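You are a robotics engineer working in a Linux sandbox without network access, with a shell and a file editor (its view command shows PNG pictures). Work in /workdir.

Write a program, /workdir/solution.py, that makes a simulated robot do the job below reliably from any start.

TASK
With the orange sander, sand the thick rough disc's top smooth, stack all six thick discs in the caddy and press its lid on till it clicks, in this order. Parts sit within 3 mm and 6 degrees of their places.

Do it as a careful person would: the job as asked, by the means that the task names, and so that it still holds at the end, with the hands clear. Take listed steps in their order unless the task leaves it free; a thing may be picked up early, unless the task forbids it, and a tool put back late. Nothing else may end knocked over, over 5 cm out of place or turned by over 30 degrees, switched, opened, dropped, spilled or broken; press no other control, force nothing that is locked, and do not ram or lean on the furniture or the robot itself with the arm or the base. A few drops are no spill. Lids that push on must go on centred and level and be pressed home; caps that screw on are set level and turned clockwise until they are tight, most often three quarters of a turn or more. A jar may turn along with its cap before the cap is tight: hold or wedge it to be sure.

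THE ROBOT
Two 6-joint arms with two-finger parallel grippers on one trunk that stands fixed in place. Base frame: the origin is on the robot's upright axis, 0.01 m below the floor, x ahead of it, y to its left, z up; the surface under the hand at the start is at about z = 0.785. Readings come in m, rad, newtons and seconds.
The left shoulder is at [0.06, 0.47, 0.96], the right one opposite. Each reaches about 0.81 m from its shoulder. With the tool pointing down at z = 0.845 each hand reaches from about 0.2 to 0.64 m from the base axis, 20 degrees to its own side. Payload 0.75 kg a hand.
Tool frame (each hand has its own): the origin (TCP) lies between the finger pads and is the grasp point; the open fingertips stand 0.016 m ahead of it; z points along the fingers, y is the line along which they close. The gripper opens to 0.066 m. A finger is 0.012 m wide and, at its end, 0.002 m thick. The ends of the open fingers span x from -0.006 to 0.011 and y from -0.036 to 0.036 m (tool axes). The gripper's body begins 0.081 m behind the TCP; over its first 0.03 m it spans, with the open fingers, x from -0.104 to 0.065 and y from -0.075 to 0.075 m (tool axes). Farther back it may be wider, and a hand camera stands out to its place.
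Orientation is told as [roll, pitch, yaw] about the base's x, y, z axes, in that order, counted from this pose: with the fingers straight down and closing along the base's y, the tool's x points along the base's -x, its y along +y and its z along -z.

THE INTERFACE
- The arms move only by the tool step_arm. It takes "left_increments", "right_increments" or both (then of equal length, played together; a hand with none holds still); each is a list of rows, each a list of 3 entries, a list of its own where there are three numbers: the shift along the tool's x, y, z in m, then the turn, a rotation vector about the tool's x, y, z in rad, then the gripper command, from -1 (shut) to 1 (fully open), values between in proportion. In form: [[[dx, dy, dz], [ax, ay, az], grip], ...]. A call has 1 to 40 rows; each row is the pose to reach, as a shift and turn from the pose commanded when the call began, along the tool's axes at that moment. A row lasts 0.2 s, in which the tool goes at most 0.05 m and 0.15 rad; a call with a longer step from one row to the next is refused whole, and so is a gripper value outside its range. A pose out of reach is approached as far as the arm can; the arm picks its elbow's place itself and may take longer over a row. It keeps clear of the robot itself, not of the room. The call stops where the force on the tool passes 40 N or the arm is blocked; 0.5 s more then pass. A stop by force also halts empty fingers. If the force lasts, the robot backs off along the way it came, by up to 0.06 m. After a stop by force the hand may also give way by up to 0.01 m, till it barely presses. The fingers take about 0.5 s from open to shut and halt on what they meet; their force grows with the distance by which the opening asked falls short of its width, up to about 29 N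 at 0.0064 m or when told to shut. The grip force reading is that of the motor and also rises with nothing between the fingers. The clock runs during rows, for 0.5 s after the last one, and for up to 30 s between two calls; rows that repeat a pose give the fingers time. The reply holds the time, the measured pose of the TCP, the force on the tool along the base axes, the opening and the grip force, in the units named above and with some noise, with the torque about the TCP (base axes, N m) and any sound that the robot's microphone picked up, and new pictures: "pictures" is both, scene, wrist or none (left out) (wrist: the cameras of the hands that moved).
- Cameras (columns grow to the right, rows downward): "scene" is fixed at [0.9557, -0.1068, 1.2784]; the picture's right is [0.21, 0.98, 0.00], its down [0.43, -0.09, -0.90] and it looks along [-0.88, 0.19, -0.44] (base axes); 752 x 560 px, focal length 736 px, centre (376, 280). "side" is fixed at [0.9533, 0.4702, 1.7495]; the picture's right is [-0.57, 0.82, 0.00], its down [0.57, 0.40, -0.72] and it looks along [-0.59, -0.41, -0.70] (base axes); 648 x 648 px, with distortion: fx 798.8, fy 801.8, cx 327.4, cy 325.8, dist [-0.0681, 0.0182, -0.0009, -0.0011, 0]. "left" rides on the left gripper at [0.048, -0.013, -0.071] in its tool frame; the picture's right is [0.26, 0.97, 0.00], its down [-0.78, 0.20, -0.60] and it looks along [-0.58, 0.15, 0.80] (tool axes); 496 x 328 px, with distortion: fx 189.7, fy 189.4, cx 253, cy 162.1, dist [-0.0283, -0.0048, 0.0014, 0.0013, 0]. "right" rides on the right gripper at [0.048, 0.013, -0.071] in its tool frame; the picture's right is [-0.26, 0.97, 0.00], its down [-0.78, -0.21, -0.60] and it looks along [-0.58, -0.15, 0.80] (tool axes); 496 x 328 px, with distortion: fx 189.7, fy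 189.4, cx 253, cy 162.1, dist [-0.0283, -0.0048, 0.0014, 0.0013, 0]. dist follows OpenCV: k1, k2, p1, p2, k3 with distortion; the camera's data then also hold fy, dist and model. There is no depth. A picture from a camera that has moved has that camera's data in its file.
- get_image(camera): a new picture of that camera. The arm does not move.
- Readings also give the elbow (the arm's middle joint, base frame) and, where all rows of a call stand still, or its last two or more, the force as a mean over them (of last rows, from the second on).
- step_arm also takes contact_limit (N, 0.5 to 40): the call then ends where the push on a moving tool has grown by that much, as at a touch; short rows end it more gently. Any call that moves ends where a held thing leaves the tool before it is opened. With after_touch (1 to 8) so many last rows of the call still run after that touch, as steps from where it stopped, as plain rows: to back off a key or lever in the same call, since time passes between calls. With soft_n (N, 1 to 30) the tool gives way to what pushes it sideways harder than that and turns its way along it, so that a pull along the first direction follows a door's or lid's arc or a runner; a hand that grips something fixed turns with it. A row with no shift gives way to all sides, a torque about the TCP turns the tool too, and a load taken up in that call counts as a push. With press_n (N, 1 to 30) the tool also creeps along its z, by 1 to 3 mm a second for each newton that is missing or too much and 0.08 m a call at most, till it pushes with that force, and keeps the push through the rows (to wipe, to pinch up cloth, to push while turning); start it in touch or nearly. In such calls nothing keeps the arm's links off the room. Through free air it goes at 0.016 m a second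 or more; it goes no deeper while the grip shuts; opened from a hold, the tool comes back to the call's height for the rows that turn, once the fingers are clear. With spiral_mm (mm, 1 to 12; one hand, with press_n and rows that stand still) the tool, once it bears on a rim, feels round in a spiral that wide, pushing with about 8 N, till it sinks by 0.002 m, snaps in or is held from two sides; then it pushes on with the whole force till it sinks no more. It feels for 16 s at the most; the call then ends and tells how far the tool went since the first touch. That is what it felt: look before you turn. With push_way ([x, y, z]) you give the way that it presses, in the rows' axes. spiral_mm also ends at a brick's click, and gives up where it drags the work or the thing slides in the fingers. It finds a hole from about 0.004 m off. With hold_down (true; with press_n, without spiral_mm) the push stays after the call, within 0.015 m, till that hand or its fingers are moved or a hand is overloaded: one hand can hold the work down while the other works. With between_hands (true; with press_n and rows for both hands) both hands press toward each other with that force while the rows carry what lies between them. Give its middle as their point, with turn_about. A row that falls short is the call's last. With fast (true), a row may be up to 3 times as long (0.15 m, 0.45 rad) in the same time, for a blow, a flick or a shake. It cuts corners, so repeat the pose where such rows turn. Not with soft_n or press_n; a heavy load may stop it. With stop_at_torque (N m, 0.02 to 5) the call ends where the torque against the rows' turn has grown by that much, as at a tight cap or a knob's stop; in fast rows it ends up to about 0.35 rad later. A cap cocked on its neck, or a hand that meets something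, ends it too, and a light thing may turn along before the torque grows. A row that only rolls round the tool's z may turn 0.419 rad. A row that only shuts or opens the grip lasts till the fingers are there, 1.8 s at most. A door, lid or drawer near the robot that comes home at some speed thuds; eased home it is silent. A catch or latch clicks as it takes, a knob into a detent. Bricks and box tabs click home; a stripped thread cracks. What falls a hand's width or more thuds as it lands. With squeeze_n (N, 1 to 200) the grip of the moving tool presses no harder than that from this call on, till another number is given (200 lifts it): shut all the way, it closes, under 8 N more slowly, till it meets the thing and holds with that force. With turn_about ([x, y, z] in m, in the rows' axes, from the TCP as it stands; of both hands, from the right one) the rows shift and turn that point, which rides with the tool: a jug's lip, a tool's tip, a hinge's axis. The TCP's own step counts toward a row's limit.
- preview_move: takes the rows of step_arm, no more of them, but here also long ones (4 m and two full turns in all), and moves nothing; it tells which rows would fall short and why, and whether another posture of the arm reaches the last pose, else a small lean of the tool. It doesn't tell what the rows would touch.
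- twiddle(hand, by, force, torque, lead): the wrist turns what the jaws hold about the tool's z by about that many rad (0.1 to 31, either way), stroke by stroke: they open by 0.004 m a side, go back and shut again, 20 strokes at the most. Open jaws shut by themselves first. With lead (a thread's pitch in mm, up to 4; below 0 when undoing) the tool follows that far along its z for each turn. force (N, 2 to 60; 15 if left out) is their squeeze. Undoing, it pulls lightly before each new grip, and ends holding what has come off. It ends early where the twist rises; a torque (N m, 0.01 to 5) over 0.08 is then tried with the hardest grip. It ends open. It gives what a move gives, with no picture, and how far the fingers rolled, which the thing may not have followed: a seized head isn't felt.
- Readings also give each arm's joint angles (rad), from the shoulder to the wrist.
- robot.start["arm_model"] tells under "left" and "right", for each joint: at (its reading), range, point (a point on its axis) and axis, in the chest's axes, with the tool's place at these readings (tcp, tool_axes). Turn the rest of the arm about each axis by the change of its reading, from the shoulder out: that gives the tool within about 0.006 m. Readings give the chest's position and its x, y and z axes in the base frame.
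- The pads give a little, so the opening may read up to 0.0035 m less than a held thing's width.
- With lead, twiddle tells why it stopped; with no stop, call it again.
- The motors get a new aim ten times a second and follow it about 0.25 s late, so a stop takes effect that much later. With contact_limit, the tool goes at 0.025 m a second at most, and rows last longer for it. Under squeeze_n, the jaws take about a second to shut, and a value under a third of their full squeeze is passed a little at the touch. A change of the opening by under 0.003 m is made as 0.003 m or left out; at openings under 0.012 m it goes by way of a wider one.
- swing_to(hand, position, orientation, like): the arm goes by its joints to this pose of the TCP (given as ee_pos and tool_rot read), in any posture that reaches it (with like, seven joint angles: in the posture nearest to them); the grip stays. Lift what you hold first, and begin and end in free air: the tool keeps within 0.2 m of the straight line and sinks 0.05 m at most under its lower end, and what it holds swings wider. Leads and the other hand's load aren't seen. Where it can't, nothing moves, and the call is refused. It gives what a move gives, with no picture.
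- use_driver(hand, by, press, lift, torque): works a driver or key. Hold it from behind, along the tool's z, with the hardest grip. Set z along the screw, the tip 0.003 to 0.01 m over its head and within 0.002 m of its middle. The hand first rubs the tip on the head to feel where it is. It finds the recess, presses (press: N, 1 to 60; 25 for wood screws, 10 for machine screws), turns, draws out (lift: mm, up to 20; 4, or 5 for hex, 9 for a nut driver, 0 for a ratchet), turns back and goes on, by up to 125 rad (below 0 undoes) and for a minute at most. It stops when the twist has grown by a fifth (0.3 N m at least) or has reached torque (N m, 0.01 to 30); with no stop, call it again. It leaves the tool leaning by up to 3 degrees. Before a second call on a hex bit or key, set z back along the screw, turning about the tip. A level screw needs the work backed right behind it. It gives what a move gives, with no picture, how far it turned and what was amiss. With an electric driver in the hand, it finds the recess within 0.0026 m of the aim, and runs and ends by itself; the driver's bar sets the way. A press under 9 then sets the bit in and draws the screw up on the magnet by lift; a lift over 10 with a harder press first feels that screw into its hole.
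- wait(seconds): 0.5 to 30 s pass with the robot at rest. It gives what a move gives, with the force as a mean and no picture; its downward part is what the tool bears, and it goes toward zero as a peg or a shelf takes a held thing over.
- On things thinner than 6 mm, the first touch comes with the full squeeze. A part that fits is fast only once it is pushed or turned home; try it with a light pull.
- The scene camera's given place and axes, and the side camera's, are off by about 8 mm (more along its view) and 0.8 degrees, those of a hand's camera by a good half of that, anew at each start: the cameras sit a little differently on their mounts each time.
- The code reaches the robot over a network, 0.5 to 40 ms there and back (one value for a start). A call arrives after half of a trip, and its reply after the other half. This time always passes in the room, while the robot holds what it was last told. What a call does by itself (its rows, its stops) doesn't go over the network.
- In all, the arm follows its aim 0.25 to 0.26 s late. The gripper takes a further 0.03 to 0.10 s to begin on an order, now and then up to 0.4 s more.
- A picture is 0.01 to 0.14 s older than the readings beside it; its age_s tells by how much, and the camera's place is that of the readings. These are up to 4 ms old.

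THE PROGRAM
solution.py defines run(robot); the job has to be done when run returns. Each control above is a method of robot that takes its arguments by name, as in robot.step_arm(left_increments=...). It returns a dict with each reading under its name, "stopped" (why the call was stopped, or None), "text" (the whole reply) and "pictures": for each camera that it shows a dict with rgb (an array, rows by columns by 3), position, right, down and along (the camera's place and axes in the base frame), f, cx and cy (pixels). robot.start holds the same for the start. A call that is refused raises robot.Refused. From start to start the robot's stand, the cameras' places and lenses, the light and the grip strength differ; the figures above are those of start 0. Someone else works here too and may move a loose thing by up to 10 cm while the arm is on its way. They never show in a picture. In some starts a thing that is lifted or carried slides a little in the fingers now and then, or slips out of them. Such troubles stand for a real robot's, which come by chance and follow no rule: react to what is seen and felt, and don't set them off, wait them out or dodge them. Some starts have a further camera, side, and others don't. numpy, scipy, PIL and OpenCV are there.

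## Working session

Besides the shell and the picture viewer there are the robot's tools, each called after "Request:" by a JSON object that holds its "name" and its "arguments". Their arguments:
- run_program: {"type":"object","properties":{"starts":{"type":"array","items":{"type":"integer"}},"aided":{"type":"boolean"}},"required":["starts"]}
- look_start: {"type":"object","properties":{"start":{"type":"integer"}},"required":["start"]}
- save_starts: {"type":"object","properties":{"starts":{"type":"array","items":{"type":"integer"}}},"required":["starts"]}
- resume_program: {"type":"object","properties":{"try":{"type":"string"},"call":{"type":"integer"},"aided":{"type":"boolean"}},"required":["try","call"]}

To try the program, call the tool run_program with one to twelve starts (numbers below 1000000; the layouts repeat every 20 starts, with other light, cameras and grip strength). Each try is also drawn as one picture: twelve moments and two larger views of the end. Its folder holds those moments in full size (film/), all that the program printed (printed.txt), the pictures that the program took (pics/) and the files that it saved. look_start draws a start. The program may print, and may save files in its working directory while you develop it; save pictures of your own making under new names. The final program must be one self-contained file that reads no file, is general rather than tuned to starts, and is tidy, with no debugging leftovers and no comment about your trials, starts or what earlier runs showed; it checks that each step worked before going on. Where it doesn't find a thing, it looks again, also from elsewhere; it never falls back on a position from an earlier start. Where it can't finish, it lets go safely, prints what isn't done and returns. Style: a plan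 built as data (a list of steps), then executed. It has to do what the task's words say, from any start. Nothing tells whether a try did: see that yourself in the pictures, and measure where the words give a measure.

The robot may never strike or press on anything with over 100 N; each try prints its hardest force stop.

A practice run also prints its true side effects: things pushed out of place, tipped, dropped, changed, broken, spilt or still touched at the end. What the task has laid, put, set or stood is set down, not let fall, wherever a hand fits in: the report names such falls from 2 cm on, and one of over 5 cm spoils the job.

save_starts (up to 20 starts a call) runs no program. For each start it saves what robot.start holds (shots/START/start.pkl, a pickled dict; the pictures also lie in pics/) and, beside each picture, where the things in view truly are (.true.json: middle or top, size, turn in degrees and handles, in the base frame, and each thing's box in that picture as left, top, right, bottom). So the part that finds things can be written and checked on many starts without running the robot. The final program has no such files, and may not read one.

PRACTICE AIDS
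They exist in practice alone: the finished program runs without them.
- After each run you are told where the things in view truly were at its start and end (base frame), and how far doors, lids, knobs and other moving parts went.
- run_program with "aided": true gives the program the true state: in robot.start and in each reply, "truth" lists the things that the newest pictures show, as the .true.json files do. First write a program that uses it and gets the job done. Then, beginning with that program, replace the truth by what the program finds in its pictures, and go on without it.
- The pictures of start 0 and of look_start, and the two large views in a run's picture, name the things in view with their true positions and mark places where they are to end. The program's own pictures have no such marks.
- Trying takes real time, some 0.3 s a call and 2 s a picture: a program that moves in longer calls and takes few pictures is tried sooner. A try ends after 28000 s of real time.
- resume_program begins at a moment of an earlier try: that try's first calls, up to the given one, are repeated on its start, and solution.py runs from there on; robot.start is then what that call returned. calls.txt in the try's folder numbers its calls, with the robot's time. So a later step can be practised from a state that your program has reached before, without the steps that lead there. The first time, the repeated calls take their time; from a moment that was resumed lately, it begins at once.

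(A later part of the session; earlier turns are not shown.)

```bash
cd /workdir && cat src/e_job.py
```

```text
# --------------------------------------------------------------------------
# Taking, carrying and setting down, with one hand over the board at a time
# --------------------------------------------------------------------------

LEANS = range(0, 41, 5)
TWISTS = np.radians([0, 30, -30, 60, -60, 90, -90])
SLOT_LEAN = 20
IN_HAND = spread_of((0.6, 2.0, 1.5), (4.0, 0.7, 1.5))
Route = namedtuple("Route", "hand lean twist place")


def finger_points(opening):
    """Points on the two fingers, in the frame of their tips."""
    return np.array([(x, side * (opening / 2 + y), -up) for up in (0, 6, 15, 30, 45) for side in (-1, 1)
                     for x in (-5 - 0.36 * up, 0, 5 + 0.2 * up) for y in (0.1 * up, 2.5 + 0.43 * up)])


class Handler:
    def __init__(self, robot):
        self.robot, self.bench = robot, Bench()
        self.hands = [Hand(robot, side, self.bench) for side in ("right", "left")]
        self.hand, self.route = None, None
        self.calibrated = []

    def park(self):
        """Takes the working hand up and off to its side."""
        if self.hand:
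            self.hand.lift(130)
            if not self.hand.play([self.hand.rest]):
                raise Trouble(f"the {self.hand.side} hand was stopped on its way back")
            self.hand = None

    def use(self, hand):
        """Brings this hand over the board, with the other one out of the way."""
        if hand is self.hand:
            return
        self.park()
        self.hand, hand.jaws = hand, WIDE_OPEN
        for x, y in ((-60, 100), (-100, 50), (-90, 160)):
            self.move(pose((x, y * hand.outward, 115), hand.axes()), settle=2)
            if hand not in self.calibrated and hand.calibrate():
                self.calibrated.append(hand)
            if hand in self.calibrated and hand.look():
                return
        self.park()
        raise Trouble(f"the {hand.side} hand's camera does not find the board")

    def move(self, *corners, **options):
        self.check(self.hand.go(*corners, picture=True, **options))

    def check(self, finished=True):
        """Raises Trouble if the last move was stopped or the held thing is not held well."""
        hand, thing = self.hand, self.hand.held
        if thing and hand.opening < 2:
            hand.held, thing.play = None, TUMBLED
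            thing.pose = pose((*thing.pose[:2, 3], self.bench.heights(thing.pose[None, :3, 3], thing)[0]))
            raise Trouble(f"{thing.name} is not in the fingers")
        if thing and abs(hand.opening + 1.5 - thing.width) > 4:
            raise Trouble(f"{thing.name} sits badly in the fingers")
        if not finished:
            raise Trouble(f"the {hand.side} hand was stopped: {hand.reply['stopped']}")

    def travel(self, goal):
        """Goes up, across and down to the goal."""
        hand = self.hand
        hanging = max(0, hand.tips[2, 3] - (hand.tips @ hand.grip)[2, 3]) if hand.held else 8
        height = self.bench.headroom(hand.held) + hanging
        self.move(*[shifted(end, max(0, height - end[2, 3]) * UP) for end in (hand.tips, goal)], goal, settle=2)

    def rise(self):
        self.move(shifted(self.hand.tips, max(5, self.bench.headroom() - self.hand.tips[2, 3]) * UP), pace=12)

    def watch(self, *things):
        """Updates the hand, what it holds and these things from the hand's camera."""
        hand = self.hand
        view = hand.look()
        if not view:
            raise Trouble(f"the {hand.side} hand's camera lost sight of the board")
        if hand.held:
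            support = view.support(view.outline([hand.held]))
            for spread, reach in ((0.25 * IN_HAND, 6), (IN_HAND, 16), (3 * IN_HAND, 45)):
                if support < 0.8:
                    better = view.fit(hand.held, spread, reach)
                    if better > max(FOUND, support + 0.15):
                        hand.grip, support = inv(hand.tips) @ hand.held.pose, better
                    hand.put_in_view(view)
        for thing in things:
            view.fit(thing, thing.play)
        return view

    def home_in(self, goal, tolerance, *things, pace=10):
        """Goes to goal() until the camera shows the tips there."""
        for attempt in range(12):
            self.move(goal(), pace=pace)
            self.watch(*things)
            miss = goal()[:3, 3] - self.hand.tips[:3, 3]
            if norm(miss * [1, 1, 0.5]) < tolerance * max(1, attempt / 4):
                return
        raise Trouble(f"the {self.hand.side} hand does not come to rest at its place")

    def sees(self, thing):
        view = self.hand.look()
        return bool(view) and (view.fit(thing, thing.play) > BORNE_OUT or self.bench.seek(view, thing))

    def look_around(self, thing):
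        hand, (x, y) = self.hand, thing.pose[:2, 3]
        for lookout in ((x, y), (-70, y - 80), (-70, y + 80)):
            place = np.clip(lookout[0], -120, -40), hand.outward * np.clip(lookout[1] * hand.outward - 40, -90, 170), 150
            self.travel(pose(place, hand.axes(15)))
            if self.sees(thing):
                return
        raise Trouble(f"{thing.name} is not to be seen")

    def grasp(self, thing, route):
        """Where the tips take the thing, and by how much its surroundings keep them too high."""
        own_twist = (heading(thing.pose) + np.pi / 2) % np.pi - np.pi / 2 if thing is self.bench.sander else 0.0
        pinch = max(thing.hold, DISC_HEIGHT / 2)
        tips = pose(carry(thing.pose, pinch * UP), route.hand.axes(route.lean, own_twist + route.twist))
        points = carry(tips, np.vstack([finger_points(thing.width + gap) for gap in (3, 9, 16)]))
        lacking = np.max(self.bench.heights(points, thing) + 1.8 - points[:, 2])
        return shifted(tips, max(lacking, thing.hold - pinch) * UP), max(0, lacking)

    def effort(self, hand, axes, place):
        """How awkward it is for the hand to work at this place, in degrees of lean."""
        spare = min(hand.spare_reach(pose((*place[:2], z), axes)) for z in (0, 70))
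        return 0.5 * max(0, 40 - spare) if spare > 14 else np.inf

    def best_route(self, thing, goal):
        """The easiest way to take the thing and bring it to the goal, or else to where another grip can."""
        def efforts(hand, *places):
            return np.array([sum(self.effort(hand, hand.axes(lean), place) for place in places) for lean in LEANS])

        upright = np.where(np.array(LEANS) <= SLOT_LEAN, 0, np.inf)
        onward = [(spot, 25 + min((efforts(hand, spot, goal) + LEANS + upright).min() for hand in self.hands))
                  for spot in self.bench.free_spots(thing)]
        if slant(thing.pose) < 8:
            onward.append((goal, upright))
        best, least = None, np.inf
        for hand in self.hands:
            ahead = np.array([efforts(hand, place) + extra for place, extra in onward])
            for twist, (i, lean) in itertools.product(TWISTS[:1 if thing is self.bench.sander else None], enumerate(LEANS)):
                route = Route(hand, lean, twist, onward[ahead[:, i].argmin()][0])
                cost = lean + 40 * abs(twist) + ahead[:, i].min() + (0 if hand is self.hand else 10)
                if cost < least:
                    tips, lacking = self.grasp(thing, route)
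                    cost += self.effort(hand, tips[:3, :3], tips[:3, 3]) + 15 * lacking + 400 * abs(tips[:3, 1] @ thing.pose[:3, 2])
                if cost < least:
                    best, least = route, cost
        if not best:
            raise Trouble(f"{thing.name} is out of reach")
        return best

    def approach(self, thing, goal):
        """Brings a hand over the thing, wherever that now is."""
        for _ in range(5):
            believed = thing.pose
            self.route = self.best_route(thing, goal)
            self.use(self.route.hand)
            self.hand.jaws = WIDE_OPEN
            tips = self.grasp(thing, self.route)[0]
            self.travel(pose((*tips[:2, 3], self.bench.headroom()), tips[:3, :3]))
            if not self.sees(thing):
                self.look_around(thing)
            elif norm(thing.pose[:3, 3] - believed[:3, 3]) < 6 and abs(slant(thing.pose) - slant(believed)) < 5:
                return
        raise Trouble(f"{thing.name} does not stay put")

    def pick(self, thing, goal):
        self.approach(thing, goal)
        hand = self.hand
        self.home_in(lambda: shifted(self.grasp(thing, self.route)[0], 20 * UP), 2.5, thing)
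        hand.jaws = min(WIDE_OPEN, thing.width + 20)
        self.home_in(lambda: self.grasp(thing, self.route)[0], 1.0, thing, pace=7)
        hand.set_jaws(0, picture=True)
        view = hand.look()
        if view:
            view.fit(thing, thing.play)
        if thing is not self.bench.sander:
            across = hand.tips[:3, 1] @ thing.pose[:3, :3]
            thing.pose = thing.pose @ pose(axes=turn(np.arctan2(across[1], across[0]) * UP))
        hand.held, hand.grip = thing, inv(hand.tips) @ thing.pose
        self.check()

    def fetch(self, thing, goal):
        """Brings the thing over the goal, passing it on by way of the board where one grip will not do."""
        for _ in range(3):
            self.pick(thing, goal)
            if self.route.place is goal:
                return self.carry_over(goal)
            self.set_down(self.route.place)
        raise Trouble(f"{thing.name} cannot be brought to its place")

    def holding_at(self, place):
        """The pose of the tips that has the held thing level at this place."""
        twist = 0.0 if self.hand.held is self.bench.sander else heading(self.bench.caddy.pose)
        axes, grip = self.hand.axes(self.route.lean, twist), self.hand.grip
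        tilt = np.cross(axes @ grip[:3, 2], UP)
        axes = turn(tilt / max(1, norm(tilt) / 0.25)) @ axes
        return pose(place - axes @ grip[:3, 3], axes)

    def just_over(self, place):
        """The same, but with the tips kept clear of a surface at that height."""
        tips = self.holding_at(place)
        return shifted(tips, max(0, place[2] + 1.2 + 5 * abs(tips[2, 0]) - tips[2, 3]) * UP)

    def carry_over(self, place):
        self.travel(self.holding_at(np.array([*place[:2], self.bench.headroom(self.hand.held)])))
        self.watch()

    def let_go(self, place):
        """Opens the fingers and draws them up. Tells whether the thing is then seen at its place."""
        hand = self.hand
        thing, hand.held = hand.held, None
        hand.set_jaws(thing.width + 11)
        thing.pose, thing.play = pose(place), LEVEL
        self.rise()
        return self.sees(thing) and thing.lies_at(place)

    def set_down(self, place):
        self.carry_over(place)
        self.home_in(lambda: self.just_over(place + 6 * UP), 1.2)
        self.move(self.just_over(place), pace=4, free=False)
        return self.let_go(place)

    def recover(self):
        """Gets the working hand empty and up in free air."""
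        hand = self.hand
        if not hand:
            return
        hand.lift(self.bench.headroom(hand.held) + 20)
        if hand.held:
            self.watch()
            spots = self.bench.free_spots(hand.held)
            self.set_down(min(spots, key=lambda spot: norm(spot - hand.tips[:3, 3]) + self.effort(hand, hand.axes(self.route.lean), spot)))


# --------------------------------------------------------------------------
# The job
# --------------------------------------------------------------------------

SANDING_PUSH = 8.0
SANDING_BOUTS = [(8, 30)] * 5 + [(22, 8)] * 3
LID_PUSHES = range(3, 60, 3)
MOST_LID_FORCE = 34.0
ATTEMPTS = 6
Step = namedtuple("Step", "words action arguments", defaults=[()])


def strokes(reach_x, reach_y):
    """Ten strokes to and fro along the longer reach, wandering slowly along the shorter one."""
    phase = np.linspace(0, 2 * np.pi, 41)[1:]
    rates = (10, 1) if reach_x > reach_y else (1, 10)
    return np.c_[reach_x * np.sin(rates[0] * phase), reach_y * np.sin(rates[1] * phase), 0 * phase]


class Job(Handler):
    def __init__(self, robot):
        super().__init__(robot)
        self.bouts = list(SANDING_BOUTS)
        self.clicked = False

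    def find_board(self):
        for hand in self.hands:
            hand.swing(hand.rest)
        if not self.bench.find(self.robot.get_image(camera="scene")["pictures"]["scene"]):
            raise Trouble("the sanding board is not to be seen")

    def sand(self):
        """Rubs the sander over the disc. A bout counts if it ends with the sole bearing flat on the disc."""
        sander, disc = self.bench.sander, self.bench.rough
        self.fetch(sander, ROUGH_SEAT)
        hand, top = self.hand, carry(disc.pose, DISC_HEIGHT * UP)
        self.home_in(lambda: self.holding_at(top + 3 * UP), 1.5)
        while self.bouts:
            path = [shifted(self.holding_at(top), by) for by in strokes(*self.bouts[0])]
            self.check(hand.follow(path, settle=0, free=False, push=SANDING_PUSH, picture=True))
            self.watch()
            off = sander.pose[:3, 3] - top
            if norm(off[:2]) > 22 or abs(off[2]) > 3 or slant(sander.pose) > 6 or hand.force[2] < 3:
                raise Trouble("the sander does not bear on the disc")
            self.bouts.pop(0)
            if self.bouts and hand.tips[2, 3] - top[2] < 6:
                raise Trouble("the sander has crept up in the fingers")
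        self.rise()

    def put_sander_back(self):
        sander = self.bench.sander
        if not (self.hand and self.hand.held):
            self.fetch(sander, SANDER_SEAT)
        if not self.set_down(SANDER_SEAT):
            raise Trouble("the sander does not stand at its place")

    def stack(self, disc, below):
        """Lowers the disc into the caddy, the fingers going down its slots."""
        caddy, level = self.bench.caddy, CADDY_FLOOR + DISC_HEIGHT * below
        self.fetch(disc, caddy.pose[:3, 3])
        self.home_in(lambda: self.just_over(carry(caddy.pose, CADDY_HEIGHT * UP)), 0.7, caddy, pace=4)
        for height in [*np.arange(CADDY_HEIGHT - 10, level + 4, -12), level]:
            self.move(self.just_over(carry(caddy.pose, height * UP)), pace=4)
            self.watch(caddy)
            off = carry(inv(caddy.pose), disc.pose[:3, 3]) - height * UP
            if norm(off[:2]) > 4 or off[2] > 11 or slant(disc.pose) > 15:
                raise Trouble(f"{disc.name} has caught on the caddy")
        if not self.let_go(carry(caddy.pose, level * UP)):
            raise Trouble(f"{disc.name} does not lie flat in the caddy")

    def close_lid(self):
        """Sets the lid in the caddy's mouth and pushes ever harder till it clicks."""
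        lid, caddy = self.bench.lid, self.bench.caddy

        def over_home(height):
            return carry(caddy.pose, (CADDY_HEIGHT - LID_PLUG + height) * UP)

        if lid.lies_at(over_home(1)):
            self.pick(lid, over_home(0))
        else:
            self.clicked = False
            self.fetch(lid, over_home(0))
            self.home_in(lambda: self.holding_at(over_home(LID_PLUG + 3)), 0.6, caddy, pace=4)
        hand = self.hand
        hand.heard = ""
        self.move(self.holding_at(over_home(1)), pace=2, free=False)
        self.watch(caddy)
        if not lid.lies_at(over_home(1)):
            raise Trouble("the lid has caught on the caddy's rim")
        seated = hand.tips
        for push in LID_PUSHES:
            if self.clicked or hand.force[2] > MOST_LID_FORCE:
                break
            self.clicked = "snap" in hand.heard or "click" in hand.heard
            if not hand.follow([seated], free=False, push=push):
                break
        if hand.aim_known:
            hand.follow([seated] * 2, free=False, push=(push / 2, 0))
        self.clicked = self.clicked or "snap" in hand.heard or "click" in hand.heard
        if not self.let_go(over_home(0)) or not self.clicked:
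            raise Trouble("the lid has not clicked home")


def plan(job):
    discs = [job.bench.rough, *job.bench.sanded[::-1]]
    return [
        Step("find the sanding board", job.find_board),
        Step("sand the rough disc's top", job.sand),
        Step("put the sander back", job.put_sander_back),
        *[Step(f"stack {disc.name} in the caddy", job.stack, (disc, below)) for below, disc in enumerate(discs)],
        Step("press the lid on till it clicks", job.close_lid),
        Step("take the hands clear", job.park),
    ]


def carry_out(job, step):
    """Tries the step until it works, starting afresh after each trouble. Tells whether it did."""
    for attempt in range(ATTEMPTS):
        try:
            if attempt:
                job.recover()
            step.action(*step.arguments)
            return True
        except (Trouble, job.robot.Refused) as trouble:
            print(f"Trying to {step.words}: {trouble}")
    return False


def run(robot):
    job = Job(robot)
    steps = plan(job)
    for number, step in enumerate(steps):
        if not carry_out(job, step):
            carry_out(job, Step("let go safely", job.recover))
            carry_out(job, steps[-1])
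            print("Not done: " + "; ".join(rest.words for rest in steps[number:]) + ".")
            return
    print("Done.")
```

```bash
cd /workdir && cat build.sh dev/trace.py dev/sum.sh dev/t.sh dev/rp.py dev/ov.py dev/ed.py; ls runs | tail -20; ls dev
```

```text
#!/bin/bash
cd /workdir; cat src/[a-z]_*.py > /tmp/lib.py; cat /tmp/lib.py "$@" > solution.py; python3 dev/lint.py


# ---- development tracing
import pickle as _pk, sys as _sys, traceback as _tb, time as _time
np.set_printoptions(suppress=True,linewidth=200,precision=1,floatmode='fixed')
LOG=[]; TXT=[]; TB=[]; JOB=[]
def say(*a): TXT.append('#%d '%(len(LOG)-1)+' '.join(map(str,a)))
class Rec:
    def __init__(s,robot): s._r=robot; s.start=robot.start; s.Refused=robot.Refused
    def __getattr__(s,n):
        def f(**k):
            o=getattr(s._r,n)(**k)
            fr=_sys._getframe(1); names=[]
            while fr:
                if isinstance(fr.f_locals.get('self'),Job) and fr.f_code.co_name[0] not in '_<': names.append(fr.f_code.co_name)
                fr=fr.f_back
            LOG.append(dict(call=n,k=k,o=o,tag='/'.join(names[::-1])))
            extra={a:b for a,b in o.items() if a not in s.start and a not in('pictures','truth') and 'joints allow' not in a and 'mean' not in a and a!='taken'}
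            if o.get('stopped') or extra: say('EVENT',LOG[-1]['tag'],o.get('stopped'),extra)
            return o
        return f
def true_frame(start):
    d=sorted([np.array(t['centre'])*1000 for t in start['truth'] if t['name']=='thick sanded disc'],key=lambda p:-p[1]); ey=d[0]-d[-1]
    return pose(np.mean(d,0)-[0,0,11],turn(UP*np.arctan2(-ey[0],ey[1])))
def truth_of(thing):
    if not TB: return ''
    n,mid={'the sander':('orange sander',15.5),'the lid':('caddy lid',13.5),'the caddy':('disc caddy',24),'the rough disc':('thick rough disc',3)}.get(thing.name,('thick sanded disc',3))
    c=[(carry(inv(TB[0]),1000*np.array(t['centre']))-mid*UP,t.get('tilt')) for t in LOG[-1]['o'].get('truth',[]) if t['name']==n]
    if not c: return 'T-'
    p,t=min(c,key=lambda c:norm(c[0]-thing.pose[:3,3])); return 'T%s t%s'%(p,t)
_look=Hand.look
def _l(self,*a,**k):
    b=self.tips; v=_look(self,*a,**k)
    say(LOG[-1]['tag'],self.side[0],'tips',self.tips[:3,3],'corr',self.tips[:3,3]-b[:3,3],'F',self.force,'op %.1f'%self.opening,'' if v else 'LOOKFAIL')
    LOG[-1]['state']=dict(view=v.pose if v else b@inv(TIPS)@self.mount,poses=[p.pose for p in self.bench.parts+self.fingers],side=self.side,mount=self.mount,held=self.held and self.held.name)
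    return v
Hand.look=_l
_fit=View.fit
def _f(self,part,*a,**k):
    s=_fit(self,part,*a,**k)
    say('     fit',part.name,'%.2f'%s,part.pose[:3,3],np.degrees(np.r_[part.pose[:2,2],heading(part.pose)]),truth_of(part))
    if 'state' in LOG[-1]: LOG[-1]['state']['after']=[p.pose for p in self.parts]
    return s
View.fit=_f
def _ti(self,*a): Exception.__init__(self,*a); say('TROUBLE',LOG[-1]['tag'] if LOG else '',*a)
Trouble.__init__=_ti
_seek=Bench.seek
def _s(self,view,thing,*a,**k):
    t=_time.process_time(); r=_seek(self,view,thing,*a,**k); say('SEEK',thing.name,r,thing.pose[:3,3],'slant %.0f'%slant(thing.pose),truth_of(thing),'%.1fs'%(_time.process_time()-t)); return r
Bench.seek=_s
_run=run
def run(robot):
    if 'truth' in robot.start: TB.append(true_frame(robot.start))
    try: (exp if 'exp' in globals() else _run)(Rec(robot))
    except Exception: say('CRASH',_tb.format_exc()[-700:])
    finally:
        for e in LOG:
            for p in (e['o'].get('pictures') or {}).values():
                if 'rgb' in p: p['png']=cv2.imencode('.png',np.asarray(p.pop('rgb'),np.uint8))[1]
        _pk.dump(dict(start=robot.start,log=LOG),open('log.pkl','wb')); open('trace.txt','w').write('\n'.join(TXT)+'\n')
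_follow=Hand.follow
def _fo(self,path,*a,**k):
    r=_follow(self,path,*a,**k); LOG[-1]['miss']=(self.side,self.tips[:3,3]-path[-1][:3,3],self.spare_reach(path[-1]),len(path)); return r
Hand.follow=_fo
_watch=Handler.watch
def _w(self,*a):
    g=self.hand.grip; v=_watch(self,*a); h=self.hand
    if h.held:
        d=step_between(g,h.grip)*[1,1,1,57,57,57]
        say('     held',h.held.pose[:3,3],'slant %.0f'%slant(h.held.pose),truth_of(h.held),('SLID %s'%d if abs(d).max()>2 else 'adj %s'%d if d.any() and abs(d).max()>.01 else ''))
    LOG[-1]['state']['after']=[p.pose for p in v.parts]
    return v
Handler.watch=_w
_sees=Handler.sees
def _se(self,*a):
    r=_sees(self,*a)
    if 'state' in LOG[-1]: LOG[-1]['state']['after']=[p.pose for p in self.bench.parts+self.hand.fingers]
    return r
Handler.sees=_se
#!/bin/bash
for d in /workdir/runs/$1_*; do echo "== $(basename $d)"; grep -E "EVENT|TROUBLE|CRASH|SEEK|LOOKFAIL|Error|SLID" $d/trace.txt | grep -v "close_lid None {'heard': 'snap'}" | sed 's/  */ /g' | cut -c1-${3:-190} | head -${2:-8}; done
#!/bin/bash
# t.sh run from to
awk -v a=$2 -v b=$3 '{n=substr($1,2)+0; if(n>=a&&n<=b) print}' /workdir/runs/$1/trace.txt | sed 's/  */ /g; s/\[ /[/g; s/sanded //; s/the //' | grep -v "${4:-@@@}"
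import sys,pickle,glob; sys.path.insert(0,'/tmp')
from lib import *
np.set_printoptions(suppress=True,linewidth=200,precision=2)
def load(run):
    D=pickle.load(open(glob.glob('/workdir/runs/%s*'%run)[0]+'/log.pkl','rb'))
    return D
def pic(e,cam=None):
    P=e['o']['pictures']; p=dict(P[cam] if cam else list(P.values())[0])
    if 'rgb' not in p: p['rgb']=cv2.imdecode(p['png'],1)
    return p
def true_frame(start):
    d=sorted([np.array(t['centre'])*1000 for t in start['truth'] if t['name']=='thick sanded disc'],key=lambda p:-p[1]); ey=d[0]-d[-1]
    return pose(np.mean(d,0)-[0,0,11],turn(UP*np.arctan2(-ey[0],ey[1])))
def restore(D,i,after=True):
    e=D['log'][i]; s=e['state']; b=Bench(); parts=b.parts+[Part('f',[Finger(-1)]),Part('f',[Finger(1)])]
    for p,T in zip(parts,s.get('after',s['poses']) if after else s['poses']): p.pose=T
    return b,View(pic(e),s['view'],parts)
def overlay(v,chosen,S=2,label=''):
    im=cv2.resize((255*(v.rgb[:,:,::-1]/255)**.75).astype('uint8'),None,fx=S,fy=S,interpolation=cv2.INTER_CUBIC)
    e=v.outline(chosen)
    if len(e.owner):
        px,n,l,_=v.across(*e.placed()); f,c=v.match(px,n,e.channel,3)
        for p,ok in zip(px,(abs(f)<1.2)&(c>.3)): cv2.circle(im,tuple(int(x) for x in (p+.5)*S),1,(0,255,0) if ok else (0,0,255),-1)
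    cv2.putText(im,label,(5,18),0,.6,(0,255,255),1); return im
def sheet(ims,cols,name='/workdir/v/z.png'):
    ims=list(ims)
    while len(ims)%cols: ims.append(ims[0]*0)
    cv2.imwrite(name,np.vstack([np.hstack(ims[j:j+cols]) for j in range(0,len(ims),cols)]))
import sys; from rp import *
ims=[]; C={}
for a in sys.argv[2:]:
    r,i=a.split(':'); D=C.get(r) or C.setdefault(r,load(r)); b,v=restore(D,int(i)); im=overlay(v,b.parts,2,a)
    if sys.argv[1]=='c': im=im[60:460,290:750].copy(); cv2.putText(im,a,(5,18),0,.6,(0,255,255),1)
    else: im=cv2.resize(im,None,fx=.7,fy=.7,interpolation=cv2.INTER_AREA)
    ims.append(im)
sheet(ims,3 if sys.argv[1]=='c' else 2)
def sub(f,a,b):
    f='/workdir/src/'+f; s=open(f).read(); assert s.count(a)==1,(f,a,s.count(a)); open(f,'w').write(s.replace(a,b))
def span(f,a,b,new):
    f='/workdir/src/'+f; s=open(f).read(); i=s.index(a); j=s.index(b,i) if b else len(s); open(f,'w').write(s[:i]+new+s[j:])
007_start5
008_start0
009_start5
010_start5
011_start1
011_start2
011_start3
011_start4
011_start6
011_start7
012_start1
012_start2
012_start4
012_start7
013_start10
013_start11
013_start13
013_start18
013_start3
013_start7
e1.py
e2.py
e3.py
e4.py
e5.py
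e6.py
e7.py
ebase.py
ed.py
fing.py
geo.py
h.py
kin.py
lag.py
lint.py
model.py
ov.py
rec.py
routes.py
rp.py
show.py
stiff.py
sum.sh
t.sh
trace.py
```

```bash
cd /workdir && dev/sum.sh 013 14 170
```

```text
== 013_start10
#86 held [-99.5 104.9 47.5] slant 3 T[-99.4 105.6 49.0] t1 SLID [ 0.2 -0.6 -1.1 -2.7 0.3 -0.0]
#116 held [-99.1 108.0 46.5] slant 5 T[-98.3 106.5 48.0] t0 SLID [-0.5 1.1 -0.8 -5.2 -0.4 -0.0]
#120 held [-99.6 101.6 37.3] slant 2 T[-100.6 102.6 40.0] t5 SLID [ 1.0 -3.1 -1.4 -1.2 0.6 -0.1]
#121 held [-100.7 103.8 25.5] slant 6 T[-101.4 105.7 27.0] t6 SLID [-0.1 0.2 0.4 5.7 -0.1 0.0]
#150 held [-99.4 107.8 47.9] slant 6 T[-99.3 106.5 49.0] t0 SLID [-0.4 1.1 -1.0 -5.4 -0.4 -0.0]
#152 held [-99.7 104.6 37.7] slant 4 T[-99.4 104.6 39.0] t5 SLID [ 0.6 -1.8 0.1 4.9 0.4 -0.0]
== 013_start11
#7 SEEK the sander True [ -87.1 -117.6 2.1] slant 4 T[ -86.5 -117.0 -0.5] t0 0.2s
#111 held [-100.8 105.0 60.1] slant 3 T[-100.7 104.3 60.0] t0 SLID [-0.1 0.7 -0.3 -3.4 -0.2 0.0]
#127 held [-99.4 104.0 43.2] slant 2 T[-98.7 104.2 44.0] t0 SLID [-0.3 -0.5 -0.9 -2.4 -0.8 -0.1]
#147 held [-100.3 107.6 55.8] slant 5 T[-99.5 107.2 57.0] t1 SLID [-0.4 0.3 -0.7 -4.8 -0.3 -0.0]
== 013_start13
#24 held [ -97.2 -176.9 56.6] slant 1 T[ -97.2 -176.8 56.5] t1 SLID [-0.0 -0.0 -4.1 -0.7 0.1 -0.1]
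#60 held [-100.9 99.1 50.6] slant 5 T[-100.0 102.1 51.0] t1 SLID [ 0.3 2.5 0.1 -5.5 -0.1 -0.0]
#125 held [-101.1 107.8 49.1] slant 4 T[-100.6 108.2 50.0] t1 SLID [-0.2 0.1 -1.3 -4.6 -0.1 0.0]
#130 held [-99.5 104.3 32.3] slant 4 T[-99.8 105.1 33.0] t5 SLID [ 0.5 -1.2 0.0 4.0 0.2 0.0]
#140 held [-99.0 106.3 55.7] slant 5 T[-98.7 107.0 57.0] t1 SLID [-0.3 0.3 -0.8 -4.5 -0.3 -0.0]
#147 held [-100.1 105.4 39.6] slant 4 T[-100.7 107.2 40.0] t5 SLID [ 0.5 -1.0 0.3 3.8 0.3 0.0]
== 013_start18
#7 SEEK the sander True [ -61.0 -144.7 -0.5] slant 1 T[ -59.9 -145.5 -0.5] t0 0.1s
#72 held [-99.6 105.4 47.0] slant 3 T[-99.0 104.4 47.0] t1 SLID [-0.1 1.5 0.7 -2.9 0.4 0.1]
#75 held [-100.2 105.5 46.4] slant 5 T[-100.0 105.3 47.0] t2 SLID [-0.3 -0.7 -1.6 -4.9 0.2 -0.0]
#77 held [-99.4 104.2 36.6] slant 6 T[-99.0 104.4 38.0] t6 SLID [ 0.5 -1.4 -0.1 5.8 -0.1 0.0]
#105 held [-99.2 107.4 48.2] slant 4 T[-99.2 107.3 49.0] t0 SLID [-0.3 0.7 -0.2 -3.9 -0.3 -0.0]
#107 held [-100.9 104.2 36.0] slant 4 T[-101.0 104.2 37.0] t4 SLID [ 0.3 -1.3 -0.5 4.0 0.1 -0.0]
#128 held [-102.3 109.7 49.1] slant 4 T[-101.2 108.2 49.0] t1 SLID [-0.7 2.2 0.1 -4.4 -0.4 -0.0]
#132 held [-99.4 104.8 41.1] slant 4 T[-99.0 104.4 41.0] t5 SLID [ 0.5 -2.4 -0.3 4.1 0.2 -0.0]
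#140 held [-99.9 106.7 55.4] slant 4 T[-99.0 105.4 56.0] t0 SLID [-0.2 0.9 -0.1 -3.4 -0.2 -0.0]
#144 held [-99.7 103.9 39.5] slant 3 T[-100.0 104.3 40.0] t4 SLID [ 0.3 -1.6 -0.6 3.3 0.2 0.0]
== 013_start3
#54 held [-101.3 100.2 48.3] slant 4 T[-102.1 100.9 48.0] t1 SLID [ 0.2 2.8 0.4 -4.7 -0.1 0.0]
#59 held [-98.4 105.6 32.4] slant 6 T[-99.5 105.1 32.0] t6 SLID [-0.1 -1.5 0.8 -5.7 -0.0 -0.0]
#115 held [-97.1 108.7 53.3] slant 2 T[-98.6 106.2 53.0] t1 SLID [ 0.1 0.7 0.6 -2.6 -0.1 -0.0]
== 013_start7
#120 held [-98.2 107.3 53.3] slant 5 T[-97.9 105.7 53.0] t0 SLID [-0.4 1.7 -0.0 -4.9 -0.2 -0.0]
#123 held [-99.5 104.7 39.6] slant 3 T[-99.9 104.6 39.0] t5 SLID [-0.0 -1.2 -0.0 2.5 -0.0 0.0]
```

```bash
cd /workdir/dev && python3 ov.py c 013_start10:115 013_start10:116 013_start10:150 013_start13:60 013_start18:128 013_start3:54 013_start11:111 013_start11:147 013_start7:120
```

```text
(no output)
```

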